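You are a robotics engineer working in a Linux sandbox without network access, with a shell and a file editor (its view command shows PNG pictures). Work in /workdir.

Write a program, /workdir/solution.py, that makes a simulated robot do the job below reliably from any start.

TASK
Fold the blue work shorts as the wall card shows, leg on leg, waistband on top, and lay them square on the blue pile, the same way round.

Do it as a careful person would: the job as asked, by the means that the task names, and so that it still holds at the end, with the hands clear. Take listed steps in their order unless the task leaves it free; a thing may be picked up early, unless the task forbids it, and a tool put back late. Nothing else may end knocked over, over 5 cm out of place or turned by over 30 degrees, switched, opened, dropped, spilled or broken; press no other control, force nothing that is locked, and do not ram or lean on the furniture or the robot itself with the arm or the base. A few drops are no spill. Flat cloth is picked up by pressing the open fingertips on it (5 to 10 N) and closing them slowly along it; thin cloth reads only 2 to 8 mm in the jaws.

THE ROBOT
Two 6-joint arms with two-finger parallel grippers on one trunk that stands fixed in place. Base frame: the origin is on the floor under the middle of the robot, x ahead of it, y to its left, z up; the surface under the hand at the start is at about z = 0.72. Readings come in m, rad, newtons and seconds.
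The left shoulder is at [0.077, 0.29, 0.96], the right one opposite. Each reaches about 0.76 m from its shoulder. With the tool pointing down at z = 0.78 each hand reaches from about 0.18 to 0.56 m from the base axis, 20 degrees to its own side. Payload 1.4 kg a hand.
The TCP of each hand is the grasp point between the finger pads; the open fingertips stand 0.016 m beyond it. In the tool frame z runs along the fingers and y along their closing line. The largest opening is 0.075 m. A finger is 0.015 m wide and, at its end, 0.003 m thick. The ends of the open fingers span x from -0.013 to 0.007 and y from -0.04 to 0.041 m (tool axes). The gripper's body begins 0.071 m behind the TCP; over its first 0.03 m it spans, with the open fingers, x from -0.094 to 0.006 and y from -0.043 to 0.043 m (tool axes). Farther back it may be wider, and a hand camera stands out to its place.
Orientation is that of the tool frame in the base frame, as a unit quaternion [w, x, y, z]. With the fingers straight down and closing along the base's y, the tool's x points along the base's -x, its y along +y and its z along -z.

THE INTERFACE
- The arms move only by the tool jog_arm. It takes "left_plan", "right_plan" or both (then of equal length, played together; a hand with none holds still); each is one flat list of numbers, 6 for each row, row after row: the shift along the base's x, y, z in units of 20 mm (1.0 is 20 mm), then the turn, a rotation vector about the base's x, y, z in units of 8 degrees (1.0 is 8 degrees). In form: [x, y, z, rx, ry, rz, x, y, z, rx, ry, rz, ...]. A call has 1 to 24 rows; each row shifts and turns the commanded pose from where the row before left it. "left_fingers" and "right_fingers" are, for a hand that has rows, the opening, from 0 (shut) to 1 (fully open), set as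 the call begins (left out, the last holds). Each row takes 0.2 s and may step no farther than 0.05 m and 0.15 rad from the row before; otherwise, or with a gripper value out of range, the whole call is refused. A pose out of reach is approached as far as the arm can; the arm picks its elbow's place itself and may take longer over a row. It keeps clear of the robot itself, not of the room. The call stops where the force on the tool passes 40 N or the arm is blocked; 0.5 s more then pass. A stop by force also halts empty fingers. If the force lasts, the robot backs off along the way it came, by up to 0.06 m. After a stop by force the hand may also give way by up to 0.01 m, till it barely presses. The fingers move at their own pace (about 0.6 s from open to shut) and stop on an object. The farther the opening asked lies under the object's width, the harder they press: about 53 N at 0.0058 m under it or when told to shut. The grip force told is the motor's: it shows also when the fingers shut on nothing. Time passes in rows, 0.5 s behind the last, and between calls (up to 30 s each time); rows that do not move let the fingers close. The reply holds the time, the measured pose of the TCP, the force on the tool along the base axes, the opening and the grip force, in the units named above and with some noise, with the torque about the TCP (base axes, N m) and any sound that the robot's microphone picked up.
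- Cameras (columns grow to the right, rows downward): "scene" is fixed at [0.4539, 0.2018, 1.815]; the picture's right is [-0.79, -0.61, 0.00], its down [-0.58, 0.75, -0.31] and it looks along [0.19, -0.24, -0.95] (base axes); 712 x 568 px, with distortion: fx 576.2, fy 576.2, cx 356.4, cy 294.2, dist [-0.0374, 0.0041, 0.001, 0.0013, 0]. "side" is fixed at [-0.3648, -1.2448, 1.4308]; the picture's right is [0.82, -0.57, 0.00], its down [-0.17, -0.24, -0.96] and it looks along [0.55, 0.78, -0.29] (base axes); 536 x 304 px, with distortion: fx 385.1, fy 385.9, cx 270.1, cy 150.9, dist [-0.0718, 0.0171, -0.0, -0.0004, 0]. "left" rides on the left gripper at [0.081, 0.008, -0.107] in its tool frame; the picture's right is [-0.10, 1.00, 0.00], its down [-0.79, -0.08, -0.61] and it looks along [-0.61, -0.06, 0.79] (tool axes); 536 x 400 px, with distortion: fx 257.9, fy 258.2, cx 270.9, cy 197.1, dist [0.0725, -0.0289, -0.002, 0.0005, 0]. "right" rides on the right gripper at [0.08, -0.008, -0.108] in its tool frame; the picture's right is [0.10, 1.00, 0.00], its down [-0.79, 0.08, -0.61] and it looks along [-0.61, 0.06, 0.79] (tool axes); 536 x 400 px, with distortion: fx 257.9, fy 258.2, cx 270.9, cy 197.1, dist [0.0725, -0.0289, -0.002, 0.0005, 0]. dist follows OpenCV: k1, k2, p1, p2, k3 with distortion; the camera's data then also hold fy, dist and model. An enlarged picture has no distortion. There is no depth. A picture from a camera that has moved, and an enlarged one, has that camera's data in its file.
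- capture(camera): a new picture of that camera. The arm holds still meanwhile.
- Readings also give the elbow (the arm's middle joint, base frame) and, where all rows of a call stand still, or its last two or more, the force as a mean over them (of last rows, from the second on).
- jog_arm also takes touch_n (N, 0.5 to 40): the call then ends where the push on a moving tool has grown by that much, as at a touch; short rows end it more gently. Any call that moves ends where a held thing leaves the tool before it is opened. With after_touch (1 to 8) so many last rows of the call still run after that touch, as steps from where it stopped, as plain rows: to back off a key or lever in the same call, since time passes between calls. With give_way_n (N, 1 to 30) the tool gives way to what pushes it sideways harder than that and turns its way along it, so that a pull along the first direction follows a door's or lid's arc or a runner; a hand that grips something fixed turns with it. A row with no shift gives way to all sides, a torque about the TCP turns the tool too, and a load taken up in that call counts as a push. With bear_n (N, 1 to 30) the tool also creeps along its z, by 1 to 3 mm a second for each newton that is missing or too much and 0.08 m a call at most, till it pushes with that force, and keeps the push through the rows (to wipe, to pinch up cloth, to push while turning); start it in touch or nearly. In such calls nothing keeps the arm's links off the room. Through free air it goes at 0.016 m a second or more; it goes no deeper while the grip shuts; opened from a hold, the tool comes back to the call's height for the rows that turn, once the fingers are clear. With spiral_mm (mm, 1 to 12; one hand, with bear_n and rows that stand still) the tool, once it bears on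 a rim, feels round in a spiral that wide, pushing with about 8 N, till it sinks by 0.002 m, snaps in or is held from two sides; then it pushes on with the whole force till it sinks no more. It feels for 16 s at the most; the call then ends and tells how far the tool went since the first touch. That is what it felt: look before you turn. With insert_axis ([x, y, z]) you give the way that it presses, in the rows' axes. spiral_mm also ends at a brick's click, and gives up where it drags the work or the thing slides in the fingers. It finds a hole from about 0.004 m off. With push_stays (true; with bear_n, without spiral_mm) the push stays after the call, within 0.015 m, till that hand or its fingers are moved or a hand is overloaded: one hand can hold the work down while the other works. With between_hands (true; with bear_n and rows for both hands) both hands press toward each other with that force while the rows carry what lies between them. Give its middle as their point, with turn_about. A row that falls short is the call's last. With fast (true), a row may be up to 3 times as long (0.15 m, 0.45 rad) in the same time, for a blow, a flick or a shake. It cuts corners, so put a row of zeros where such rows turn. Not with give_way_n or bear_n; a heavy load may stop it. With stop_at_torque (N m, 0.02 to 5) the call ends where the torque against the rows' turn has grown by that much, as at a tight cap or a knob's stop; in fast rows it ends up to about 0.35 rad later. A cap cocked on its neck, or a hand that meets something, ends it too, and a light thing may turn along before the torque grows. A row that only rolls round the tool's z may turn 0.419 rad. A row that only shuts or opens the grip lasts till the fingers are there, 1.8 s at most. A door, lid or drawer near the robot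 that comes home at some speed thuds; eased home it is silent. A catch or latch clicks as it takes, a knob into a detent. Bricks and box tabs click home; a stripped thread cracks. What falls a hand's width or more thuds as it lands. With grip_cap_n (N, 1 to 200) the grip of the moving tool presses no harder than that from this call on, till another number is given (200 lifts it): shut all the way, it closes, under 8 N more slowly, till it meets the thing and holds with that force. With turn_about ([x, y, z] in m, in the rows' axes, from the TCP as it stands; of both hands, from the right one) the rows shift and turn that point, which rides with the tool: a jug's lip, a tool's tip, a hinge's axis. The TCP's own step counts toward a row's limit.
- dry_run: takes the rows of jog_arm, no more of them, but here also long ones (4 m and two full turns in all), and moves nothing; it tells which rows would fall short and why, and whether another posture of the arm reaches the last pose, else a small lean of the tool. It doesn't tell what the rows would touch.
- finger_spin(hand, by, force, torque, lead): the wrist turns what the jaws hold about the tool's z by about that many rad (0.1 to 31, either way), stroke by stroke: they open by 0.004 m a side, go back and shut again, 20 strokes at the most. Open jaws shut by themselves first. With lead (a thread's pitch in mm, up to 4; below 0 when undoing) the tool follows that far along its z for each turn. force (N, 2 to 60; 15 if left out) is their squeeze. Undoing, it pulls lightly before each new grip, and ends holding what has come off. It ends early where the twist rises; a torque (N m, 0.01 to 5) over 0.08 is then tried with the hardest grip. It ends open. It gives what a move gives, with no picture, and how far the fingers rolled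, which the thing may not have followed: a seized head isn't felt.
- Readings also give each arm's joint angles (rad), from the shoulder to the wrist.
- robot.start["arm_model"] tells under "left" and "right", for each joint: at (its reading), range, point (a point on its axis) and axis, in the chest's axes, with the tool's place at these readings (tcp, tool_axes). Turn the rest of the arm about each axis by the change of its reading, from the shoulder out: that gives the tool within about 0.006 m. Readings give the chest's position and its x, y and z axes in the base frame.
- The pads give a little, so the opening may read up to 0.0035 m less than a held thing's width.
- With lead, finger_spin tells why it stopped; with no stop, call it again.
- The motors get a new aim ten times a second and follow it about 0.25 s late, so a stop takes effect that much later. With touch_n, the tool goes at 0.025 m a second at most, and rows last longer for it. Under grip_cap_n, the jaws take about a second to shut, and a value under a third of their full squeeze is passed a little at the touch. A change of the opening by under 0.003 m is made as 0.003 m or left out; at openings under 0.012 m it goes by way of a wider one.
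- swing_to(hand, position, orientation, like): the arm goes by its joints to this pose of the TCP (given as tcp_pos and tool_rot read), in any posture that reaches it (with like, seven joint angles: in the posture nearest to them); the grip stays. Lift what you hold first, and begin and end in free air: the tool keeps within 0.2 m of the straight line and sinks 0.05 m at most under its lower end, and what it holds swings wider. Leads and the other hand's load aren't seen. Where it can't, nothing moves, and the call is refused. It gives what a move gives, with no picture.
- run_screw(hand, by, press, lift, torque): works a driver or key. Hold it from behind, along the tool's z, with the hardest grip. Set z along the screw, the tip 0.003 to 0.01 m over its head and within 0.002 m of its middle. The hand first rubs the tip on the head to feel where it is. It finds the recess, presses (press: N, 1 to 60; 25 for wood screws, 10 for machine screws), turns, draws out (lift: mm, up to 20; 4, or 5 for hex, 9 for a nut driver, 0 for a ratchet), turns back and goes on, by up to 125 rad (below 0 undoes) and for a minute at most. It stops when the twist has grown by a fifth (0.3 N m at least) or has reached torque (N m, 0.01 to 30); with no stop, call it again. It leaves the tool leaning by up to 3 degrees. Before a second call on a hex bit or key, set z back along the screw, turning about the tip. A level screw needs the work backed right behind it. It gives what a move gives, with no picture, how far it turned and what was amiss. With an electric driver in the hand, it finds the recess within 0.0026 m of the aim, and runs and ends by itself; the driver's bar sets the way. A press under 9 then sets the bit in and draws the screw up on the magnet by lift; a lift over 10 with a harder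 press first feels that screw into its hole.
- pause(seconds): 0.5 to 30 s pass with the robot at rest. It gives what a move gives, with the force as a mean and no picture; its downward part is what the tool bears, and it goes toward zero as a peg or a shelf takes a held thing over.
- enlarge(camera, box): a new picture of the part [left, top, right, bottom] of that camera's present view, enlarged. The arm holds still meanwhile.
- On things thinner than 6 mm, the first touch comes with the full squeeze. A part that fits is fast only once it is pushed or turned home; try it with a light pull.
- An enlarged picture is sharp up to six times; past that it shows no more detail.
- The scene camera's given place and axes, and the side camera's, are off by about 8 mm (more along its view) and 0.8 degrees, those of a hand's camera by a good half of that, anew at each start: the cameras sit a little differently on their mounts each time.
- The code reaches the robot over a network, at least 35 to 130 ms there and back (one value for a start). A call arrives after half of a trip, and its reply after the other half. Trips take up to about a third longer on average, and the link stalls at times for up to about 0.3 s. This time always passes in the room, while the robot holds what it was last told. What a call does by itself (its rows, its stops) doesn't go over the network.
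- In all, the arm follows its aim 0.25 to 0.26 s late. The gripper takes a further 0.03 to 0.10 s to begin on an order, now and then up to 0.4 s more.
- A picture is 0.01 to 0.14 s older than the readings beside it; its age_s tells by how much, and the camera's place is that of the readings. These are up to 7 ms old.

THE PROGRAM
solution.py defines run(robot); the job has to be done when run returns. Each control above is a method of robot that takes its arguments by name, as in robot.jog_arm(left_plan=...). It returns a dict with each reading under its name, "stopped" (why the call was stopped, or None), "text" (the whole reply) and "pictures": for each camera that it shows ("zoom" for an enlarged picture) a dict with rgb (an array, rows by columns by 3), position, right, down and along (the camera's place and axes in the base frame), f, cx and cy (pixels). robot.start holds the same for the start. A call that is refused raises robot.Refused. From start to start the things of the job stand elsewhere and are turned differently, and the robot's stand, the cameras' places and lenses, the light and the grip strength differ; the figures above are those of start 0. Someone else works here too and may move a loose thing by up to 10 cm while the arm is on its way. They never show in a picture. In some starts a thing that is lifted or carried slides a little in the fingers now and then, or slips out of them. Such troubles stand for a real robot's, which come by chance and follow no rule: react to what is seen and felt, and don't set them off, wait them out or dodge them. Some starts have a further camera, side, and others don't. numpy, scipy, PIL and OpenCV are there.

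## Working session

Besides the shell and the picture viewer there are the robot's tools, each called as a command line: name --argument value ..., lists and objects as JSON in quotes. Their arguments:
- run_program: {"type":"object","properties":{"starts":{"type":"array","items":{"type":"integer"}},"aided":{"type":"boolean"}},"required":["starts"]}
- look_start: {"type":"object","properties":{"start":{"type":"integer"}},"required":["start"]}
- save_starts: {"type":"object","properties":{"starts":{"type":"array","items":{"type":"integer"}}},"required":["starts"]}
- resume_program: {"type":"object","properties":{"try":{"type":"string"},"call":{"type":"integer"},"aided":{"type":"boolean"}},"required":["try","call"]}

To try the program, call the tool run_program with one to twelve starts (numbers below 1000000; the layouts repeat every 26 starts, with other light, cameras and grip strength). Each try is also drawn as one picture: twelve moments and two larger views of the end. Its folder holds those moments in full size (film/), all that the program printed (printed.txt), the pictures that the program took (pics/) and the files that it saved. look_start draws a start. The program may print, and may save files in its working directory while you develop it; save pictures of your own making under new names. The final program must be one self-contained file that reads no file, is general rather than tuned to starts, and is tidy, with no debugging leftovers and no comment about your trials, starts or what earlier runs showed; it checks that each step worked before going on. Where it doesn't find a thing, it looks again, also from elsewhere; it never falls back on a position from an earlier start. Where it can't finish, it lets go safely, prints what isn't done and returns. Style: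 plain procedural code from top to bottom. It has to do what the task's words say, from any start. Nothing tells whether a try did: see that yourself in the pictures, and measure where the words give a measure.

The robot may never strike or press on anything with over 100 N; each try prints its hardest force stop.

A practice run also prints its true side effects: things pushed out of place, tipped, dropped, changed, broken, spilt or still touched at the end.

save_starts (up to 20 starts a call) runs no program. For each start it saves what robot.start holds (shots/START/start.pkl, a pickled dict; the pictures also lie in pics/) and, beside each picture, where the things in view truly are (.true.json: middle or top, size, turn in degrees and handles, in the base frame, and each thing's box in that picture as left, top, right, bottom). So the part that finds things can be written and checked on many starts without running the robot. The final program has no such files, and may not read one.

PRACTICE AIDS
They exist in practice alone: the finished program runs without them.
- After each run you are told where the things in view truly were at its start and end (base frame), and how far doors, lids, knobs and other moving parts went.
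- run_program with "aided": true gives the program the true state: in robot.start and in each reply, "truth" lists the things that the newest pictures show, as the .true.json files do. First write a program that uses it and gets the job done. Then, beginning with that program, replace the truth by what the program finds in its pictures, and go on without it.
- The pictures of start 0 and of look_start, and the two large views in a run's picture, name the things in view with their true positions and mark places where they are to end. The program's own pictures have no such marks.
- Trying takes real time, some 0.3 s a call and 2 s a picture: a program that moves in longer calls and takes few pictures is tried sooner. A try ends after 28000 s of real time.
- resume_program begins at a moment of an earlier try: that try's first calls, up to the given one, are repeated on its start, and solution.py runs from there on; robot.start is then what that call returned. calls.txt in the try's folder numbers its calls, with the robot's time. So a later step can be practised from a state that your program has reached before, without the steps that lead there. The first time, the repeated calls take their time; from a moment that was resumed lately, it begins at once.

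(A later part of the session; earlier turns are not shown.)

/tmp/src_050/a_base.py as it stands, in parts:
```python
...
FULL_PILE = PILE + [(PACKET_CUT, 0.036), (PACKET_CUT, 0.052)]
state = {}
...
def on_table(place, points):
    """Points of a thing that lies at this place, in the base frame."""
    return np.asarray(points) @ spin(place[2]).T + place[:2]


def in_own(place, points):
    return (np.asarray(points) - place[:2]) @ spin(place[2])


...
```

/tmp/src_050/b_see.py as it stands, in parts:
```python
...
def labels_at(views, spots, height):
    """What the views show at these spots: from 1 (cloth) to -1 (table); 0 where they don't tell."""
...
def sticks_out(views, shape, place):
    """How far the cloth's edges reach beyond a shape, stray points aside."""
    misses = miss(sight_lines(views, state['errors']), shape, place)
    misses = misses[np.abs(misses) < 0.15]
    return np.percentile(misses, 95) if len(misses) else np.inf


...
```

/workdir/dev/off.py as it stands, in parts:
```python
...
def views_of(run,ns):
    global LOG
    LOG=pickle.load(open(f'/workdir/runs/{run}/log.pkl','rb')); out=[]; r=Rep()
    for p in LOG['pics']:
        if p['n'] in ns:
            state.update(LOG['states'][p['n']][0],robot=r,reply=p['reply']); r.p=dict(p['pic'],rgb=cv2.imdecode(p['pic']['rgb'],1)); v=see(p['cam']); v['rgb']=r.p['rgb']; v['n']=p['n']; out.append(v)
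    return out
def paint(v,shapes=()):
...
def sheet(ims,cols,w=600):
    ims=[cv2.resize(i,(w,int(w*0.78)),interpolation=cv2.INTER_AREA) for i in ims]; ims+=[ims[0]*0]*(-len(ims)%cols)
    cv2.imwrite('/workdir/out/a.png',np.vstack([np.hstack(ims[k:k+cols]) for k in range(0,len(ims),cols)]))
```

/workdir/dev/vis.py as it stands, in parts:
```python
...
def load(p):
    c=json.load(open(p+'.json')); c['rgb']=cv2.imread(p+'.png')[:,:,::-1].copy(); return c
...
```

run_program --starts '[0,1,2,3,5,6,7,8]' --aided true

```text
start 0: the program ran to its end; ended at 137 s after 114 calls; force stops 0; side effects: none; picture: runs/051_start0/film.png
truly, at the start (base frame, m): blue work shorts middle [0.415, -0.03, 0.723], its own corners (two of the hem, then the upper outer ends) [[0.185, 0.293, 0.727], [0.169, -0.341, 0.727], [0.651, -0.234, 0.727], [0.661, 0.158, 0.731]], the middle of its top edge [0.657, -0.036, 0.722], 100% lying open
truly, at the end (base frame, m): blue work shorts middle [0.426, 0.009, 0.725], its own corners (two of the hem, then the upper outer ends) [[0.285, -0.253, 0.724], [0.717, -0.229, 0.725], [0.599, 0.248, 0.727], [0.214, 0.23, 0.736]], the middle of its top edge [0.405, 0.252, 0.722], 88% lying open; 22 mm equal elbow middle [0.574, -0.542, 1.048], turned -161.0 degrees; 22 mm equal elbow middle [0.525, -0.605, 1.048], turned -12.0 degrees
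Not done: folding leg on leg, folding in half, laying square on the pile; the left leg could not be found.

start 1: the program ran to its end; ended at 247 s after 191 calls; force stops 0; side effects: none; picture: runs/051_start1/film.png
truly, at the start (base frame, m): blue work shorts middle [0.457, -0.032, 0.723], its own corners (two of the hem, then the upper outer ends) [[0.203, 0.272, 0.727], [0.236, -0.361, 0.726], [0.708, -0.218, 0.727], [0.688, 0.174, 0.731]], the middle of its top edge [0.699, -0.02, 0.722], 100% lying open
truly, at the end (base frame, m): blue work shorts middle [0.479, 0.046, 0.728], its own corners (two of the hem, then the upper outer ends) [[0.269, -0.056, 0.726], [0.26, -0.075, 0.723], [0.688, -0.048, 0.724], [0.678, -0.065, 0.731]], the middle of its top edge [0.722, 0.122, 0.741], 43% lying open
truly, parts that move: door lever turns from 0 (shut) to 40 (open) degrees: -0 at the start, -0 to -0 on the way, -0 at the end
Not done: folding in half, laying square on the pile; the shorts folded leg on leg could not be found.

start 2: the program ran to its end; ended at 128 s after 101 calls; force stops 0; side effects: none; picture: runs/051_start2/film.png
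truly, at the start (base frame, m): blue work shorts middle [0.459, -0.123, 0.723], its own corners (two of the hem, then the upper outer ends) [[0.221, 0.194, 0.726], [0.222, -0.441, 0.726], [0.701, -0.321, 0.727], [0.7, 0.072, 0.731]], the middle of its top edge [0.701, -0.123, 0.722], 100% lying open
truly, at the end (base frame, m): blue work shorts middle [0.354, 0.02, 0.713], its own corners (two of the hem, then the upper outer ends) [[0.188, 0.008, 0.513], [0.646, -0.253, 0.724], [0.504, 0.218, 0.725], [0.353, 0.259, 0.733]], the middle of its top edge [0.305, 0.208, 0.721], 70% lying open; folded blue work shorts middle [0.419, 0.443, 0.744], turned -89.0 degrees; folded blue work shorts middle [0.4, 0.44, 0.728], turned -91.0 degrees
truly, parts that move: door lever turns from 0 (shut) to 40 (open) degrees: -0 at the start, -0 to -0 on the way, -0 at the end
Not done: folding leg on leg, folding in half, laying square on the pile; the left leg could not be found.

start 3: the program ran to its end; ended at 217 s after 167 calls; force stops 0; side effects: none; picture: runs/051_start3/film.png
truly, at the start (base frame, m): blue work shorts middle [0.477, 0.014, 0.723], its own corners (two of the hem, then the upper outer ends) [[0.225, 0.32, 0.726], [0.254, -0.314, 0.726], [0.727, -0.173, 0.727], [0.709, 0.219, 0.731]], the middle of its top edge [0.719, 0.025, 0.722], 100% lying open; folded blue work shorts middle [0.489, 0.534, 0.744], turned -99.0 degrees; 22 mm equal elbow middle [0.554, -0.496, 1.048], turned -106.0 degrees
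truly, at the end (base frame, m): blue work shorts middle [0.453, 0.05, 0.731], its own corners (two of the hem, then the upper outer ends) [[0.237, -0.054, 0.732], [0.231, -0.071, 0.722], [0.639, -0.046, 0.724], [0.633, -0.044, 0.736]], the middle of its top edge [0.674, 0.14, 0.735], 40% lying open; 22 mm equal elbow middle [0.554, -0.496, 1.048], turned -106.0 degrees; 22 mm equal elbow middle [0.624, -0.492, 1.048], turned -161.0 degrees
truly, parts that move: door lever turns from 0 (shut) to 40 (open) degrees: -0 at the start, -0 to -0 on the way, -0 at the end
Not done: folding in half, laying square on the pile; the shorts folded leg on leg could not be found.

start 5: the program ran to its end; ended at 259 s after 202 calls; force stops 0; side effects: none; picture: runs/051_start5/film.png
truly, at the start (base frame, m): blue work shorts middle [0.548, 0.026, 0.723], its own corners (two of the hem, then the upper outer ends) [[0.315, 0.346, 0.727], [0.306, -0.288, 0.727], [0.787, -0.176, 0.727], [0.792, 0.217, 0.731]], the middle of its top edge [0.79, 0.022, 0.722], 100% lying open
truly, at the end (base frame, m): blue work shorts middle [0.475, 0.626, 0.762], its own corners (two of the hem, then the upper outer ends) [[0.501, 0.455, 0.753], [0.522, 0.466, 0.761], [0.658, 0.593, 0.747], [0.648, 0.592, 0.765]], the middle of its top edge [0.626, 0.77, 0.728], 29% lying open; folded blue work shorts middle [0.485, 0.569, 0.744], turned -93.0 degrees; folded blue work shorts middle [0.464, 0.572, 0.728], turned -96.0 degrees; door lever middle [0.039, 0.816, 1.021], turned to -0.0 degrees (shut 0.0, open 40.0)
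truly, parts that move: door lever turns from 0 (shut) to 40 (open) degrees: -0 at the start, -0 to -0 on the way, -0 at the end
The shorts lie folded on the pile.

start 6: the program ran to its end; ended at 222 s after 173 calls; force stops 0; side effects: none; picture: runs/051_start6/film.png
truly, at the start (base frame, m): blue work shorts middle [0.464, -0.032, 0.723], its own corners (two of the hem, then the upper outer ends) [[0.233, 0.29, 0.726], [0.22, -0.344, 0.726], [0.701, -0.235, 0.727], [0.709, 0.157, 0.731]], the middle of its top edge [0.706, -0.037, 0.722], 100% lying open; 22 mm equal elbow middle [0.554, -0.546, 1.048], turned -106.0 degrees
truly, at the end (base frame, m): blue work shorts middle [0.397, 0.534, 0.761], its own corners (two of the hem, then the upper outer ends) [[0.465, 0.356, 0.757], [0.498, 0.37, 0.759], [0.551, 0.485, 0.756], [0.55, 0.494, 0.768]], the middle of its top edge [0.532, 0.68, 0.761], 31% lying open; folded blue work shorts middle [0.418, 0.518, 0.744], turned -80.0 degrees; folded blue work shorts middle [0.401, 0.52, 0.728], turned -83.0 degrees; door lever middle [-0.011, 0.766, 1.021], turned to -0.0 degrees (shut 0.0, open 40.0)
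truly, parts that move: door lever turns from 0 (shut) to 40 (open) degrees: -0 at the start, -0 to -0 on the way, -0 at the end
The shorts lie folded on the pile.

start 7: the program ran to its end; ended at 246 s after 195 calls; force stops 0; side effects: none; picture: runs/051_start7/film.png
truly, at the start (base frame, m): blue work shorts middle [0.461, 0.01, 0.723], its own corners (two of the hem, then the upper outer ends) [[0.231, 0.332, 0.726], [0.216, -0.302, 0.726], [0.698, -0.194, 0.727], [0.706, 0.199, 0.731]], the middle of its top edge [0.703, 0.004, 0.722], 100% lying open
truly, at the end (base frame, m): blue work shorts middle [0.406, 0.591, 0.761], its own corners (two of the hem, then the upper outer ends) [[0.426, 0.403, 0.754], [0.448, 0.398, 0.759], [0.55, 0.506, 0.757], [0.529, 0.512, 0.773]], the middle of its top edge [0.573, 0.696, 0.768], 31% lying open; folded blue work shorts middle [0.422, 0.562, 0.744], turned -96.0 degrees; folded blue work shorts middle [0.403, 0.57, 0.728], turned -99.0 degrees; door lever middle [-0.011, 0.816, 1.021], turned to -0.0 degrees (shut 0.0, open 40.0)
truly, parts that move: door lever turns from 0 (shut) to 40 (open) degrees: -0 at the start, -0 to -0 on the way, -0 at the end
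The shorts lie folded on the pile.

start 8: the program ran to its end; ended at 214 s after 168 calls; force stops 0; side effects: none; picture: runs/051_start8/film.png
truly, at the start (base frame, m): blue work shorts middle [0.447, -0.024, 0.723], its own corners (two of the hem, then the upper outer ends) [[0.211, 0.294, 0.726], [0.208, -0.34, 0.726], [0.688, -0.223, 0.727], [0.689, 0.169, 0.731]], the middle of its top edge [0.689, -0.025, 0.722], 100% lying open
truly, at the end (base frame, m): blue work shorts middle [0.673, 0.022, 0.752], its own corners (two of the hem, then the upper outer ends) [[0.699, 0.062, 0.721], [0.71, -0.011, 0.721], [0.753, -0.018, 0.722], [0.755, -0.064, 0.729]], the middle of its top edge [0.693, 0.104, 0.721], 14% lying open; folded blue work shorts middle [0.419, 0.497, 0.744], turned -86.0 degrees; folded blue work shorts middle [0.4, 0.496, 0.728], turned -89.0 degrees
Not done: folding in half, laying square on the pile; the shorts folded leg on leg could not be found.
```

```bash
cd /workdir; cat dev/fin.py; python dev/k11.py 051; for s in 0 1 3 5 6 7 8; do echo == $s; grep -n -A14 "INDUCED" runs/051_start$s/log.txt | cut -c1-220; grep STICKS runs/051_start$s/log.txt; done
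```

```text
exec(open('/workdir/dev/top.py').read())
import re
ims=[]
for d in sorted(glob.glob(f'/workdir/runs/{sys.argv[1]}_*'),key=lambda s:int(s.split('start')[1])):
    r=d.split('/')[-1]; T=open(d+'/log.txt').read().split('\n')
    lay=[l for l in T if 'LAYERS' in l]; w=[l.split('w=')[1] for l in T if re.match(r'#\d+ pinch',l)]
    print(r.split('start')[1],*[l for l in T if 'VARIANT' in l],'w',[round(float(x)*1e3,1) for x in w if float(x)<0.02],'headings',[l.split('heading ')[1].split()[0] for l in lay])
    for l in lay[:1]+lay[-1:]: print('    ',l.split('LAYERS')[1])
    n=scenes(r)[-1]; views_of(r,[n]); c=state['pile'][:2]
    if '-s' not in sys.argv and lay: n+=1
    ims.append(draw(r,n,[(FOLDED_CUT,state['pile'])],centre=c if lay else (0.5,0),half=0.24 if lay else 0.48,res=0.0016 if lay else 0.0032,z=0.045 if lay else 0.01))
grid(ims,6)
/workdir/runs/051_start0 not folded
/workdir/runs/051_start1 not folded
/workdir/runs/051_start2 not folded
051_start3   headings [-2.6 -0.4 -8.5] edges [ -21. -479.  105. -516.] size [119. -29.] mid [  42. -499.] centre [  40. -484.] nl [-118. -358.] nr [-160. -638.] own [0. 0.] top 0.781
051_start5   headings [11.6  8.4 11.9] edges [ 6. 42. 33. 50.] size [ -2. -12.] mid [29. 43.] centre [-13.  56.] nl [-133.  169.] nr [ -73. -117.] own [-90. 116.] top 0.795
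051_start6   headings [-4.5 -5.7 -4.7] edges [-9. -9.  1.  8.] size [-9.  3.] mid [-5. -5.] centre [-18.  19.] nl [-125.  166.] nr [-148. -112.] own [-94. 123.] top 0.783
051_start7   headings [-4.2 -6.7 -6.6] edges [-9. -2. -3. 20.] size [-3.  6.] mid [-0.  6.] centre [-19.  27.] nl [-116.  179.] nr [-148.  -99.] own [-86. 115.] top 0.783
051_start8   headings [18.8  5.7 24.4] edges [ 237. -425.  168. -570.] size [ -73. -121.] mid [ 218. -500.] centre [ 220. -492.] nl [  98. -426.] nr [ 167. -579.] own [0. 0.] top 0.833
[   3.8    0.3    3.3    6.4  -30.7   56.8 -191. ] [  9.6   6.   12.8  62.4  46.9  82.6 252.3]
== 0
113:INDUCED SLIP fold_leg_on_leg 1 right
114-#86 fold_leg_on_leg t=106.6 l p=[0.246 0.218 0.81 ] e=[  4.  -3. -10.] r=[-1. -2. -1.] z=[-0.31 -0.   -0.95] F=[-0.6, -0.2, -1.1] w=0.0027
115-#86 fold_leg_on_leg t=106.6 r p=[ 0.275 -0.202  0.909] e=[ -1.  -4. -11.] r=[-1.  0.  1.] z=[-0.27 -0.01 -0.96] F=[1.5, -0.4, -1.1] w=0.0
116-#87 let_go       t=107.6 l p=[0.244 0.219 0.784] e=[-2.  1.  4.] r=[0. 1. 0.] z=[-0.32  0.   -0.95] F=[0.0, 0.9, 1.1] w=0.0027
117-#88 let_go       t=108.7 l p=[0.241 0.221 0.784] e=[-6.  3.  4.] r=[1. 1. 0.] z=[-0.33  0.01 -0.94] F=[-0.6, -0.2, -0.9] w=0.0446
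118-#89 stand_back   t=112.3 l p=[0.248 0.264 1.052] e=[-7.  4.  2.] r=[-1.  2.  0.] z=[ 0.28 -0.16 -0.95] F=[-1.9, -0.7, -3.2] w=0.0745
119-#89 stand_back   t=112.3 r p=[ 0.256 -0.258  1.051] e=[1. 2. 1.] r=[-0. -0. -0.] z=[ 0.31  0.14 -0.94] F=[-1.1, 1.8, -2.2] w=0.0748
120-#92 TRUTH persist [[0.228, -0.228, 0.723], [0.717, -0.227, 0.725], [0.596, 0.249, 0.727], [0.213, 0.25, 0.734]] top 0.756 centre [0.415 0.016] open 0.92
121-#92 locate bring_leg ['s', 'l', 'r'] guess [ 0.424 -0.229 86.736] -> [ 0.392 -0.228 89.241] agree 1.00 differ 0.00 doubt [0.059 0.042 0.174] n 244
122-#92 locate bring_leg ['s', 'l', 'r'] guess [ 0.313 -0.209 64.241] -> [ 0.233 -0.256 17.107] agree 1.00 differ 0.00 doubt [0.109 0.102 0.618] n 138
123-#93 hover        t=115.7 l p=[0.32  0.18  0.794] e=[ 2. -3.  4.] r=[-1. -0.  0.] z=[ 0.   -0.01 -1.  ] F=[-0.1, -1.1, 1.5] w=0.0
124-#93 hover        t=115.7 r p=[ 0.249 -0.167  0.794] e=[1. 1. 4.] r=[ 1.  0. -0.] z=[-0.    0.01 -1.  ] F=[1.8, 0.7, 1.2] w=0.0
125-#94 press        t=117.5 l p=[0.317 0.184 0.724] e=[-0.  1.  1.] r=[ 0. -0. -0.] z=[ 0.  0. -1.] F=[-0.2, 0.8, 1.1] w=0.0
126-#94 press        t=117.5 r p=[ 0.247 -0.169  0.723] e=[-1. -1.  0.] r=[-0.  0.  0.] z=[-0. -0. -1.] F=[0.3, 0.0, 6.4] w=0.0
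127-#95 press        t=119.5 l p=[0.318 0.184 0.723] e=[-0.  1. -0.] r=[ 0. -0. -0.] z=[ 0.  0. -1.] F=[-0.4, 0.3, 5.0] w=0.0
== 1
113:INDUCED SLIP fold_leg_on_leg 1 left
114-#86 fold_leg_on_leg t=111.0 l p=[0.265 0.217 0.829] e=[ -1.   1. -11.] r=[ 0.  0. -1.] z=[-0.35  0.01 -0.94] F=[-0.3, 0.3, -1.4] w=0.0
115-#86 fold_leg_on_leg t=111.0 r p=[ 0.267 -0.204  0.887] e=[  0.   0. -13.] r=[ 0. -0.  1.] z=[-0.26 -0.   -0.97] F=[-0.3, 0.3, -1.4] w=0.0022
116-#87 let_go       t=112.8 r p=[ 0.267 -0.203  0.785] e=[0. 1. 5.] r=[-0.  0.  0.] z=[-0.26 -0.   -0.97] F=[0.0, 0.1, 1.4] w=0.0022
117-#88 let_go       t=114.0 r p=[ 0.265 -0.205  0.783] e=[-2. -1.  3.] r=[-0.  0. -0.] z=[-0.26 -0.   -0.97] F=[-0.5, -0.1, -0.1] w=0.0455
118-#89 stand_back   t=117.7 l p=[0.258 0.259 1.048] e=[ 3. -1. -2.] r=[0. 0. 0.] z=[ 0.31 -0.14 -0.94] F=[-0.4, -1.1, -1.5] w=0.0751
119-#89 stand_back   t=117.7 r p=[ 0.254 -0.261  1.051] e=[-1. -1.  1.] r=[0. 1. 0.] z=[ 0.3   0.15 -0.94] F=[-0.7, 0.9, -3.1] w=0.0751
120-#92 TRUTH persist [[0.286, -0.22, 0.742], [0.764, -0.208, 0.723], [0.61, 0.262, 0.727], [0.226, 0.22, 0.734]] top 0.75 centre [0.44  0.006] open 0.96
121-#92 locate bring_leg ['s', 'l', 'r'] guess [ 0.474 -0.229 91.118] -> [ 0.453 -0.233 94.946] agree 1.00 differ 0.00 doubt [0.086 0.055 0.217] n 191
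122-#92 locate bring_leg ['s', 'l', 'r'] guess [ 0.372 -0.223 69.946] -> [ 0.461 -0.233 94.754] agree 1.00 differ 0.00 doubt [0.079 0.069 0.466] n 140
123-#93 hover        t=121.2 r p=[ 0.226 -0.201  0.793] e=[-1.  2.  3.] r=[ 0. -0. -0.] z=[-0.1   0.01 -0.99] F=[0.3, 0.0, 1.9] w=0.0
124-#94 press        t=123.0 r p=[ 0.229 -0.201  0.724] e=[1. 1. 1.] r=[ 0. -0.  0.] z=[-0.1   0.   -0.99] F=[-1.3, 1.2, 2.0] w=0.0
125-#95 press        t=125.0 r p=[ 0.229 -0.201  0.722] e=[ 1.  1. -1.] r=[ 0. -0.  0.] z=[-0.1   0.   -0.99] F=[-0.8, -0.4, 7.0] w=0.0
126-#96 slide        t=125.8 r p=[ 0.241 -0.205  0.723] e=[-11.  -5.  -0.] r=[-1.  2.  0.] z=[-0.13 -0.02 -0.99] F=[-3.8, -0.2, 3.4] w=0.0
127-#97 slide        t=126.9 r p=[ 0.272 -0.199  0.723] e=[-11.  -5.  -0.] r=[-1.  2.  0.] z=[-0.14 -0.02 -0.99] F=[-3.6, -1.5, 3.5] w=0.0
#128 STICKS 5.2
== 3
199:INDUCED SLIP fold_in_half 1 left
200-#142 fold_in_half t=182.2 l p=[0.452 0.163 0.816] e=[ -5.  -2. -24.] r=[-0.  1. -0.] z=[ 0.11 -0.12 -0.99] F=[2.9, 0.3, -1.2] w=0.0
201-#142 fold_in_half t=182.2 r p=[ 0.41  -0.037  0.793] e=[ -4.   4. -27.] r=[0. 1. 1.] z=[ 0.18  0.31 -0.93] F=[0.9, -0.5, -1.2] w=0.0054
202-#143 let_go       t=183.2 r p=[ 0.41  -0.036  0.787] e=[1. 1. 7.] r=[ 0. -0. -0.] z=[ 0.18  0.31 -0.93] F=[0.8, -0.3, 0.3] w=0.0054
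203-#144 let_go       t=184.2 r p=[ 0.411 -0.036  0.787] e=[1. 1. 7.] r=[ 0. -0. -0.] z=[ 0.18  0.31 -0.93] F=[0.5, 0.0, 0.7] w=0.0445
204-#145 stand_back   t=189.3 l p=[0.26  0.261 1.048] e=[ 5.  1. -2.] r=[-0.  1.  0.] z=[ 0.3  -0.15 -0.94] F=[-1.1, -1.5, -3.5] w=0.075
205-#145 stand_back   t=189.3 r p=[ 0.257 -0.258  1.054] e=[2. 2. 4.] r=[-1. -0. -0.] z=[ 0.31  0.13 -0.94] F=[-1.6, 0.6, -3.2] w=0.0746
206-#148 TRUTH persist [[0.238, -0.055, 0.732], [0.232, -0.072, 0.722], [0.64, -0.047, 0.724], [0.634, -0.045, 0.736]] top 0.781 centre [0.454 0.049] open 0.4
207-#149 find_pile    t=192.4 l p=[0.257 0.433 1.033] e=[-3. -3.  3.] r=[-0. -0. -1.] z=[ 0.27  0.15 -0.95] F=[-1.3, -2.5, -3.4] w=0.075
208-#149 find_pile    t=192.4 r p=[0.381 0.055 1.033] e=[ 1. -1.  3.] r=[ 1. -1. -0.] z=[ 0.21  0.44 -0.88] F=[-5.4, -4.8, -4.6] w=0.0746
209-#152 TRUTH find_pile [[0.238, -0.055, 0.732], [0.232, -0.072, 0.722], [0.64, -0.047, 0.724], [0.634, -0.045, 0.736]] top 0.781 centre [0.454 0.049] open 0.4
210-#153 find_pile    t=194.9 l p=[0.288 0.386 1.034] e=[-2.  0.  4.] r=[ 0.  0. -0.] z=[ 0.31  0.15 -0.94] F=[0.2, 1.4, 0.7] w=0.075
211-#154 TRUTH find_pile [[0.238, -0.055, 0.732], [0.232, -0.072, 0.722], [0.64, -0.047, 0.724], [0.634, -0.045, 0.736]] top 0.781 centre [0.454 0.049] open 0.4
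212-#154 locate find_pile ['s', 'l', 'r', 'l'] guess [ 0.488  0.536 -9.568] -> [ 0.488  0.536 -9.497] agree 0.73 differ 0.00 doubt [0.038 0.036 0.203] n 503
213-#155 stand_back   t=200.4 l p=[0.254 0.259 1.053] e=[-1. -1.  3.] r=[-0.  0. -0.] z=[ 0.31 -0.15 -0.94] F=[-2.4, 1.5, -3.3] w=0.075
#99 STICKS 2.9
== 5
204:INDUCED SLIP fold_in_half 1 right
205-#146 fold_in_half t=182.8 l p=[0.476 0.158 0.786] e=[ -3.  -3. -34.] r=[-1.  1.  0.] z=[ 0.1  -0.12 -0.99] F=[1.5, -1.3, -0.9] w=0.0084
206-#146 fold_in_half t=182.8 r p=[ 0.436 -0.04   0.817] e=[ -3.   4. -23.] r=[-0.  1.  0.] z=[ 0.18  0.31 -0.93] F=[1.9, 0.7, 0.0] w=0.0
207-#147 let_go       t=183.5 l p=[0.477 0.158 0.785] e=[ 0. -0.  5.] r=[-0. -0.  0.] z=[ 0.1  -0.12 -0.99] F=[0.4, -0.4, 0.5] w=0.0084
208-#148 let_go       t=184.5 l p=[0.476 0.158 0.783] e=[-0.  0.  3.] r=[-0. -1.  0.] z=[ 0.11 -0.12 -0.99] F=[0.6, 0.4, -0.7] w=0.0454
209-#149 stand_back   t=189.6 l p=[0.257 0.257 1.05 ] e=[ 2. -3. -0.] r=[-1.  0. -1.] z=[ 0.3  -0.16 -0.94] F=[-1.6, 0.1, -4.3] w=0.075
210-#149 stand_back   t=189.6 r p=[ 0.259 -0.26   1.053] e=[4. 0. 3.] r=[-0.  0. -0.] z=[ 0.36  0.15 -0.92] F=[-1.7, 0.6, -3.4] w=0.075
211-#152 TRUTH persist [[0.279, -0.059, 0.742], [0.269, -0.077, 0.723], [0.665, -0.034, 0.724], [0.649, -0.038, 0.734]] top 0.774 centre [0.475 0.06 ] open 0.39
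212-#153 find_pile    t=192.5 l p=[0.259 0.479 1.032] e=[-1.  0.  2.] r=[ 0. -0. -1.] z=[ 0.28  0.15 -0.95] F=[-1.4, -1.5, 0.0] w=0.075
213-#153 find_pile    t=192.5 r p=[0.377 0.076 1.034] e=[-3. -4.  4.] r=[ 0. -0. -1.] z=[ 0.23  0.46 -0.85] F=[-4.6, -6.4, -5.6] w=0.075
214-#156 TRUTH find_pile [[0.279, -0.059, 0.742], [0.269, -0.077, 0.723], [0.665, -0.034, 0.724], [0.649, -0.038, 0.734]] top 0.774 centre [0.475 0.06 ] open 0.39
215-#157 find_pile    t=194.8 l p=[0.29  0.432 1.032] e=[-0.  4.  2.] r=[ 0.  0. -0.] z=[ 0.3   0.15 -0.94] F=[-0.2, 1.5, 0.6] w=0.075
216-#158 TRUTH find_pile [[0.279, -0.059, 0.742], [0.269, -0.077, 0.723], [0.665, -0.034, 0.724], [0.649, -0.038, 0.734]] top 0.774 centre [0.475 0.06 ] open 0.39
217-#158 locate find_pile ['s', 'l', 'r', 'l'] guess [ 0.476  0.579 -3.139] -> [ 0.476  0.579 -3.177] agree 0.77 differ 0.00 doubt [0.039 0.05  0.253] n 523
218-#159 stand_back   t=200.3 l p=[0.254 0.262 1.051] e=[-1.  2.  1.] r=[-0. -0.  0.] z=[ 0.31 -0.15 -0.94] F=[-2.0, 0.2, -2.8] w=0.075
#103 STICKS 9.0
#202 STICKS 17.5
== 6
211:INDUCED SLIP lay_on_pile 1 left
212-#150 lay_on_pile  t=193.3 l p=[0.448 0.416 0.814] e=[-12.  -1. -11.] r=[-0.  2.  0.] z=[ 0.47 -0.02 -0.88] F=[-1.2, -0.7, -1.9] w=0.0063
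213-#152 TRUTH lay_on_pile [[0.393, 0.132, 0.721], [0.412, 0.097, 0.722], [0.533, 0.147, 0.723], [0.537, 0.15, 0.737]] top 0.833 centre [0.451 0.284] open 0.29
214-#152 LAYERS hitch [  20. -112.] B-B' [-36.  18.] A-A' [2. 5.] B' [  59. -146.] edges [ -46. -255.   56. -252.] heading -45.2 top 0.833
215-#152 locate lay_on_pile ['s', 'r'] guess [  0.443   0.269 -39.527] -> [  0.454   0.264 -33.396] agree 0.83 differ 0.02 doubt [0.065 0.066 0.32 ] n 140
216-TOW [ 0.02  -0.112] -43.42339713409128 [-0.09   0.119] umax 0.036 end heading 3.4
217-#153 lay_on_pile  t=195.4 l p=[0.436 0.504 0.797] e=[-11.  -9.  -8.] r=[-2.  2. -1.] z=[ 0.5   0.19 -0.85] F=[2.9, -0.5, -0.3] w=0.0063
218-#155 TRUTH lay_on_pile [[0.411, 0.199, 0.721], [0.435, 0.169, 0.724], [0.551, 0.23, 0.723], [0.556, 0.234, 0.736]] top 0.818 centre [0.457 0.358] open 0.29
219-#155 LAYERS hitch [ 23. -24.] B-B' [-35.  16.] A-A' [2. 6.] B' [  59. -146.] edges [ -25. -189.   73. -165.] heading -39.2 top 0.818
220-#155 locate lay_on_pile ['s', 'r'] guess [  0.458   0.357 -28.656] -> [  0.462   0.34  -27.955] agree 0.88 differ 0.02 doubt [0.076 0.072 0.321] n 127
221-TOW [ 0.023 -0.024] -37.98259363892253 [-0.094  0.123] umax 0.028 end heading 3.2
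222-#156 lay_on_pile  t=198.7 l p=[0.287 0.633 0.78 ] e=[16. -2.  0.] r=[-1. -2. -3.] z=[ 0.17  0.64 -0.75] F=[2.6, -3.4, 2.7] w=0.0063
223-#157 lay_on_pile  t=199.5 l p=[0.277 0.64  0.776] e=[6. 5. 6.] r=[ 1. -1.  0.] z=[ 0.17  0.67 -0.72] F=[2.8, -2.4, 6.0] w=0.0064
224-#158 lay_on_pile  t=200.5 l p=[0.255 0.641 0.768] e=[-16.   7.  -2.] r=[1. 2. 3.] z=[ 0.09  0.67 -0.73] F=[-0.3, -1.1, 0.2] w=0.0454
225-#159 lay_on_pile  t=201.6 l p=[0.239 0.613 0.812] e=[-22.   6.  -8.] r=[1. 3. 4.] z=[-0.06  0.64 -0.76] F=[-1.5, 0.1, -2.8] w=0.0454
#99 STICKS 2.6
#173 STICKS 11.3
== 7
216:INDUCED SLIP lay_on_pile 2 left
217-#153 lay_on_pile  t=194.9 l p=[0.431 0.538 0.815] e=[ -6.  -4. -10.] r=[-1.  1.  0.] z=[ 0.54  0.17 -0.83] F=[-0.8, -0.2, -0.3] w=0.0035
218-#154 let_go       t=195.9 l p=[0.435 0.544 0.79 ] e=[ 4.  6. 10.] r=[ 1. -1.  0.] z=[ 0.55  0.19 -0.81] F=[1.4, 1.1, 1.1] w=0.0035
219-#155 let_go       t=197.6 l p=[0.435 0.544 0.789] e=[4. 6. 9.] r=[ 1. -1.  0.] z=[ 0.55  0.2  -0.81] F=[-0.6, 0.7, 0.4] w=0.0452
220-#156 stand_back   t=202.4 l p=[0.26  0.266 1.057] e=[5. 6. 7.] r=[-1. -1. -0.] z=[ 0.33 -0.16 -0.93] F=[1.4, 1.0, 1.7] w=0.0749
221-#156 stand_back   t=202.4 r p=[ 0.256 -0.259  1.047] e=[ 1.  1. -3.] r=[-0.  0.  0.] z=[ 0.3   0.14 -0.94] F=[-0.7, 0.3, -1.5] w=0.0749
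222-#159 TRUTH persist [[0.381, 0.245, 0.721], [0.388, 0.213, 0.724], [0.53, 0.266, 0.723], [0.513, 0.271, 0.735]] top 0.786 centre [0.434 0.4  ] open 0.3
223-#160 lay_on_pile  t=205.2 r p=[0.38  0.077 1.034] e=[ 0. -3.  4.] r=[ 0. -0. -0.] z=[ 0.23  0.46 -0.85] F=[-3.7, -5.3, -4.2] w=0.0749
224-#160 locate find_packet ['s', 'l', 'r'] guess [  0.436   0.393 -34.233] -> [  0.426   0.379 -32.097] agree 0.83 differ 0.00 doubt [0.075 0.075 0.398] n 148
225-#161 hover        t=208.8 l p=[0.401 0.533 0.83 ] e=[2. 0. 5.] r=[ 0. -0. -1.] z=[ 0.1   0.15 -0.98] F=[-0.6, 0.0, 0.7] w=0.0749
226-#164 TRUTH approach [[0.381, 0.245, 0.721], [0.388, 0.213, 0.724], [0.53, 0.266, 0.723], [0.513, 0.271, 0.735]] top 0.786 centre [0.434 0.4  ] open 0.3
227-#164 locate find_packet ['s', 'l', 'r'] guess [  0.426   0.379 -32.097] -> [  0.431   0.383 -32.908] agree 0.94 differ 0.00 doubt [0.091 0.076 0.394] n 164
228-#165 press        t=211.2 l p=[0.405 0.537 0.763] e=[-1. -0.  5.] r=[ 0. -0.  0.] z=[ 0.1   0.15 -0.98] F=[-3.3, -2.6, 4.2] w=0.0749
229-#166 press        t=213.2 l p=[0.404 0.537 0.762] e=[-1. -0.  4.] r=[-0. -0.  0.] z=[ 0.1   0.14 -0.98] F=[-5.6, -4.2, 10.6] w=0.0749
230-#167 pinch        t=215.1 l p=[0.422 0.536 0.763] e=[17. -1.  5.] r=[-1. -4.  0.] z=[ 0.16  0.13 -0.98] F=[-2.2, -3.0, 10.1] w=0.007
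#99 STICKS 4.4
#195 STICKS 24.7
== 8
201:INDUCED SLIP fold_in_half 2 right
202-#143 fold_in_half t=178.9 l p=[0.688 0.051 1.018] e=[ -5.   6. -22.] r=[2. 3. 1.] z=[ 0.76 -0.34 -0.55] F=[-0.6, 0.5, -2.4] w=0.007
203-#143 fold_in_half t=178.9 r p=[ 0.623 -0.153  1.058] e=[-2.  1. -2.] r=[-0.  0. -0.] z=[ 0.88  0.05 -0.48] F=[-4.7, -2.3, -2.9] w=0.0
204-#144 let_go       t=181.9 l p=[0.695 0.048 0.807] e=[ 7. -2. 27.] r=[-1. -4.  0.] z=[ 0.8  -0.35 -0.49] F=[-4.8, 1.5, 2.0] w=0.007
205-#145 let_go       t=182.9 l p=[0.695 0.048 0.807] e=[ 7. -2. 27.] r=[-2. -4. -0.] z=[ 0.79 -0.35 -0.49] F=[-1.6, -0.7, 1.2] w=0.0451
206-#146 stand_back   t=187.7 l p=[0.262 0.256 1.071] e=[ 7. -4. 21.] r=[-3.  2. -1.] z=[ 0.27 -0.19 -0.94] F=[-2.6, -0.2, -2.6] w=0.0749
207-#146 stand_back   t=187.7 r p=[ 0.256 -0.261  1.053] e=[ 1. -1.  3.] r=[-0.  0. -1.] z=[ 0.31  0.13 -0.94] F=[-0.5, 0.9, -0.3] w=0.0749
208-#149 TRUTH persist [[0.7, 0.062, 0.721], [0.711, -0.011, 0.721], [0.754, -0.017, 0.722], [0.756, -0.063, 0.729]] top 0.833 centre [0.674 0.022] open 0.14
209-#150 find_pile    t=190.8 l p=[0.258 0.397 1.033] e=[-2. -1.  3.] r=[-0. -0. -1.] z=[ 0.28  0.15 -0.95] F=[0.3, -0.9, -1.0] w=0.0749
210-#150 find_pile    t=190.8 r p=[0.381 0.015 1.034] e=[ 1. -3.  4.] r=[ 0. -0. -1.] z=[ 0.21  0.43 -0.88] F=[-4.9, -4.6, -4.9] w=0.0749
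211-#153 TRUTH find_pile [[0.7, 0.062, 0.721], [0.711, -0.011, 0.721], [0.754, -0.017, 0.722], [0.756, -0.063, 0.729]] top 0.833 centre [0.674 0.022] open 0.14
212-#154 find_pile    t=193.1 l p=[0.288 0.348 1.032] e=[-2.  1.  2.] r=[-0.  0. -0.] z=[ 0.31  0.14 -0.94] F=[0.5, 1.1, 1.1] w=0.0749
213-#155 TRUTH find_pile [[0.7, 0.062, 0.721], [0.711, -0.011, 0.721], [0.754, -0.017, 0.722], [0.756, -0.063, 0.729]] top 0.833 centre [0.674 0.022] open 0.14
214-#155 locate find_pile ['s', 'l', 'r', 'l'] guess [0.419 0.497 4.044] -> [0.419 0.497 4.126] agree 0.89 differ 0.00 doubt [0.029 0.031 0.17 ] n 495
215-#156 stand_back   t=198.4 l p=[0.253 0.26  1.051] e=[-2.  0.  1.] r=[-1.  0. -0.] z=[ 0.3  -0.15 -0.94] F=[0.1, 0.9, -2.5] w=0.0749
#99 STICKS 2.4
```

View /workdir/runs/051_start1/film.png

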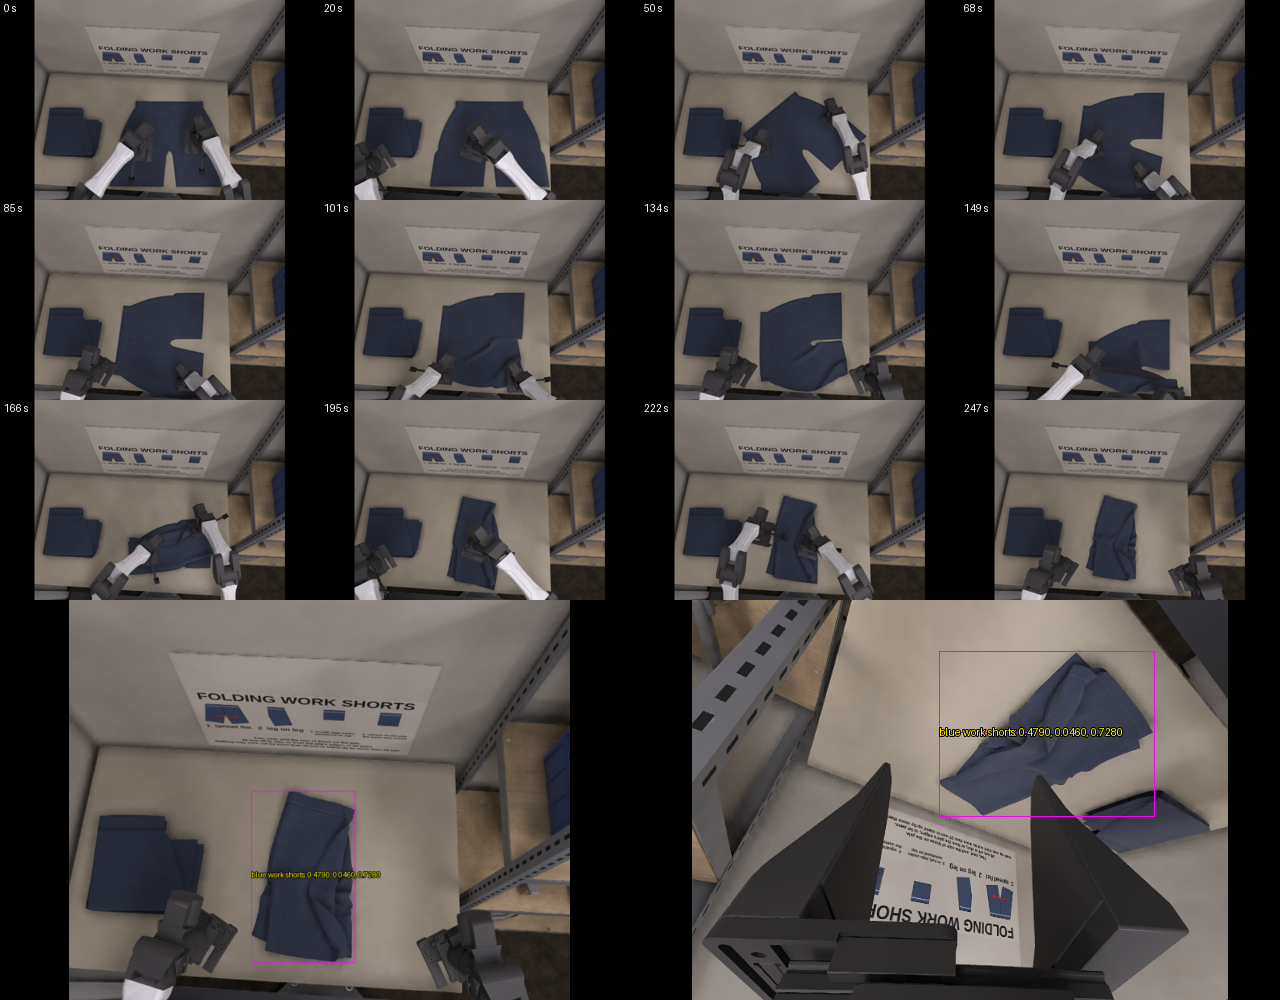

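```bash
cd /workdir; cat dev/top.py; cat dev/off.py; python - <<'E'
import pickle,cv2,numpy as np
L=pickle.load(open('runs/051_start5/log.pkl','rb'))
ims=[cv2.imdecode(p['pic']['rgb'],1)[...,::-1] for p in L['pics'][-3:]]
ims=[cv2.resize(i,(int(i.shape[1]*400/i.shape[0]),400)) for i in ims]
cv2.imwrite('out/a.png',np.hstack(ims))
E
```

```text
"top.py RUN_startS:n[:shape:x,y,th] ...  calibrated top-down crops with truth corners"
exec(open('/workdir/dev/off.py').read())
def top(v,cx,cy,half=0.3,res=0.0014,z=0.012):
    n=int(2*half/res); g=half-res*np.arange(n); X,Y=np.meshgrid(cx+g,cy+g,indexing='ij'); pos,ax=viewpoint(v,state['errors'])
    a=(np.c_[X.ravel(),Y.ravel(),np.full(X.size,TABLE+z)]-pos)@ax; f=a[:,:2]/np.maximum(a[:,2:],1e-3); r2=(f**2).sum(1,keepdims=True)
    px=f*(1+v['bend'][0]*r2+v['bend'][1]*r2**2)@v['lens'][:2,:2]+v['lens'][:2,2]; px[r2[:,0]>2]=-1; px=px.reshape(n,n,2).astype(np.float32)
    rgb=v['rgb'].astype(float); m=v['labels']>0; k=95/np.median(rgb[m].mean(1)) if m.any() else 1
    im=cv2.remap(np.clip(rgb[:,:,::-1]*k,0,255).astype(np.uint8),px[...,0],px[...,1],cv2.INTER_CUBIC)
    to=lambda p:(int((half-(p[1]-cy))/res),int((half-(p[0]-cx))/res))
    return im,to
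def draw(run,n,places=(),centre=None,half=0.3,res=0.0014,z=0.012):
    v=views_of(run,[n])[0]; t=[t for p in LOG['pics'] if 0<=p['n']-n<=2 for t in p['truth'] or [] if 'own_corners' in t]; fr=LOG.get('frame')
    c=centre if centre is not None else on_table(fr,t[0]['centre'][:2])
    im,to=top(v,*c,half,res,z)
    if t and fr is not None:
        for p,col in zip(on_table(fr,np.array(t[0]['own_corners'])[:,:2]),[(0,255,255),(255,255,0)]*1+[(255,255,0),(0,255,255)]): cv2.circle(im,to(p),3,col,-1)
    for o,pl in places:
        if pl is not None:
            for p in on_table(pl,rim(o)[0]): cv2.circle(im,to(p),1,(0,0,255),-1)
    cv2.putText(im,run.split('start')[1]+' #%d'%n+v['camera'][0],(3,16),0,0.55,(0,0,255),2); return im
def grid(ims,cols):
    ims=ims+[ims[0]*0]*(-len(ims)%cols); cv2.imwrite('/workdir/out/a.png',np.vstack([np.hstack(ims[k:k+cols]) for k in range(0,len(ims),cols)]))
def scenes(run):
    L=pickle.load(open(f'/workdir/runs/{run}/log.pkl','rb')); return [p['n'] for p in L['pics'] if p['cam']=='scene']
def located(run,who):
    import re
    out=[]
    for l in open(f'/workdir/runs/{run}/log.txt'):
        m=re.match(r'#(\d+) locate (\S+) .*guess \[(.*?)\] -> (?:\[(.*?)\]|None)',l)
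        if m and m[2]==who: out.append((int(m[1]),np.array((m[4] or m[3]).split(),float)))
    return out
"offline replay of the views of a run"
import sys,glob,pickle; sys.path.insert(0,'/workdir/dev')
exec(''.join(open(f).read() for f in sorted(glob.glob('/workdir/src/*.py'))))
np.set_printoptions(precision=3,suppress=True,linewidth=200)
class Rep:
    def capture(s,camera): return {'pictures':{camera:s.p}}
def views_of(run,ns):
    global LOG
    LOG=pickle.load(open(f'/workdir/runs/{run}/log.pkl','rb')); out=[]; r=Rep()
    for p in LOG['pics']:
        if p['n'] in ns:
            state.update(LOG['states'][p['n']][0],robot=r,reply=p['reply']); r.p=dict(p['pic'],rgb=cv2.imdecode(p['pic']['rgb'],1)); v=see(p['cam']); v['rgb']=r.p['rgb']; v['n']=p['n']; out.append(v)
    return out
def paint(v,shapes=()):
    im=cv2.convertScaleAbs(v['rgb'][:,:,::-1],alpha=190/np.percentile(v['rgb'],90)).astype(float)
    im[v['labels']>0]=im[v['labels']>0]*0.7+[70,0,0]; im[v['labels']<0]=im[v['labels']<0]*0.7+[0,60,0]; im=np.ascontiguousarray(im.astype(np.uint8))
    pos,ax=viewpoint(v,state['errors'])
    for shape,place in shapes:
        if place is None: continue
        for o,h in shape:
            P=on_table(place,rim(o)[0]); a=(np.c_[P,np.full(len(P),TABLE+h)]-pos)@ax; a=a[(a[:,2]>0.02)&(np.hypot(a[:,0],a[:,1])<1.4*a[:,2])]
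            if len(a):
                for x,y in cv2.projectPoints(a,np.zeros(3),np.zeros(3),v['lens'],v['bend'])[0][:,0]: cv2.circle(im,(int(x),int(y)),1,(0,0,255),-1)
    cv2.putText(im,'#%d'%v['n'],(3,16),0,0.55,(0,0,255),2); return im
def sheet(ims,cols,w=600):
    ims=[cv2.resize(i,(w,int(w*0.78)),interpolation=cv2.INTER_AREA) for i in ims]; ims+=[ims[0]*0]*(-len(ims)%cols)
    cv2.imwrite('/workdir/out/a.png',np.vstack([np.hstack(ims[k:k+cols]) for k in range(0,len(ims),cols)]))
```

View /workdir/out/a.png

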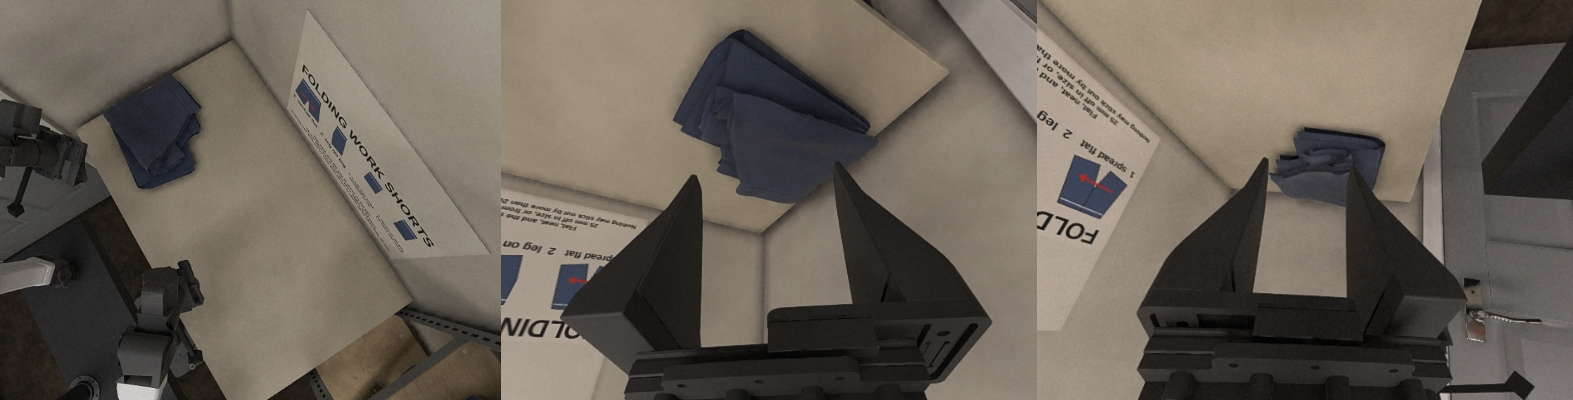

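```bash
cd /workdir; cat > dev/k14.py <<'E'
"overhang check against truth"
exec(open('/workdir/dev/off.py').read())
BOX=np.array([(1,1),(1,-1),(-1,-1),(-1,1)])*(0.139,0.1585)
def overhang(view,pile,hs):
    g=np.stack(np.meshgrid(*[np.arange(-0.24,0.24,0.004)]*2),-1).reshape(-1,2)
    cl=np.min([labels_at([view],on_table(pile,g),h) for h in hs],0)>0.5
    o=(np.abs(g[cl])-BOX[0]).max(1)
    return np.sort(o)[-6]*1e3
for R in sys.argv[1:]:
  for d in sorted(glob.glob(f'/workdir/runs/{R}_*'),key=lambda s:int(s.split('start')[1])):
    L=pickle.load(open(d+'/log.pkl','rb')); TP=L.get('pile')
    tr={p['n']:t for p in L['pics'] for t in p['truth'] or [] if 'own_corners' in t}
    if not tr or TP is None: continue
    t=tr[max(tr)]
    if t['lies_open']>0.36 or t['lies_open']<0.2: continue
    o=in_own(TP,np.array(t['own_corners']+[t['neck']]+t['corners'])[:,:2])*1e3; lo,hi=o.min(0),o.max(0); e=np.r_[lo,hi]-[-139,-158.5,139,158.5]
    n=[p['n'] for p in L['pics'] if p['cam']=='scene'][-1]; V=views_of(d.split('/')[-1],[n,n+1,n+2])
    print(d.split('/')[-1],e.round(),'true over',round((e*[-1,-1,1,1]).max()),'|',[round(overhang(V[0],state['pile'],hs)) for hs in ([0.03],[0.04],[0.01,0.05],[0.02,0.045])], round(1e3*sticks_out(V,FULL_PILE,state['pile'])))
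E
python dev/k14.py 050 051 046 045
```

```text
050_start26 [ 7. 23.  9. 19.] true over 19 | [18, 14, 6, 10] 30
050_start27 [ 4. 10. -1.  1.] true over 1 | [2, 1, -3, -3] 11
050_start28 [ 4.  3. -4.  6.] true over 6 | [6, 2, -6, -2] 16
050_start29 [ 3. 16. 12. 24.] true over 24 | [14, 10, 6, 6] 23
050_start31 [12. -6.  2.  8.] true over 8 | [6, 2, -3, -2] 11
050_start32 [ 7. 11.  2. -4.] true over 2 | [1, -3, -3, -3] 14
050_start35 [  2. -18.   8. -15.] true over 18 | [9, 9, 5, 5] 18Traceback (most recent call last):
  File "/workdir/dev/k14.py", line 18, in <module>
    print(d.split('/')[-1],e.round(),'true over',round((e*[-1,-1,1,1]).max()),'|',[round(overhang(V[0],state['pile'],hs)) for hs in ([0.03],[0.04],[0.01,0.05],[0.02,0.045])], round(1e3*sticks_out(V,FULL_PILE,state['pile'])))
                                                                                         ~~~~~~~~^^^^^^^^^^^^^^^^^^^^^^^
  File "/workdir/dev/k14.py", line 8, in overhang
    return np.sort(o)[-6]*1e3
           ~~~~~~~~~~^^^^
IndexError: index -6 is out of bounds for axis 0 with size 0
```

```bash
cd /workdir; python - <<'E'
exec(open('/workdir/dev/off.py').read())
ims=[]
for r in ['050_start36','050_start35']:
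    L=pickle.load(open(f'/workdir/runs/{r}/log.pkl','rb')); n=[p['n'] for p in L['pics'] if p['cam']=='scene'][-1]
    V=views_of(r,[n,n+1,n+2]); print(state['blue'], V[0]['position'])
    ims+=[paint(v,[(FULL_PILE,state['pile'])]) for v in V]
sheet(ims,3,520)
E
```

```text
{'left': np.float32(0.31403527), 'right': np.float32(0.28665733), 'scene': np.float32(0.34370285)} [0.406 0.301 1.786]
{'left': np.float32(0.1767132), 'right': np.float32(0.1648195), 'scene': np.float32(0.21518657)} [0.221 0.087 1.765]
```

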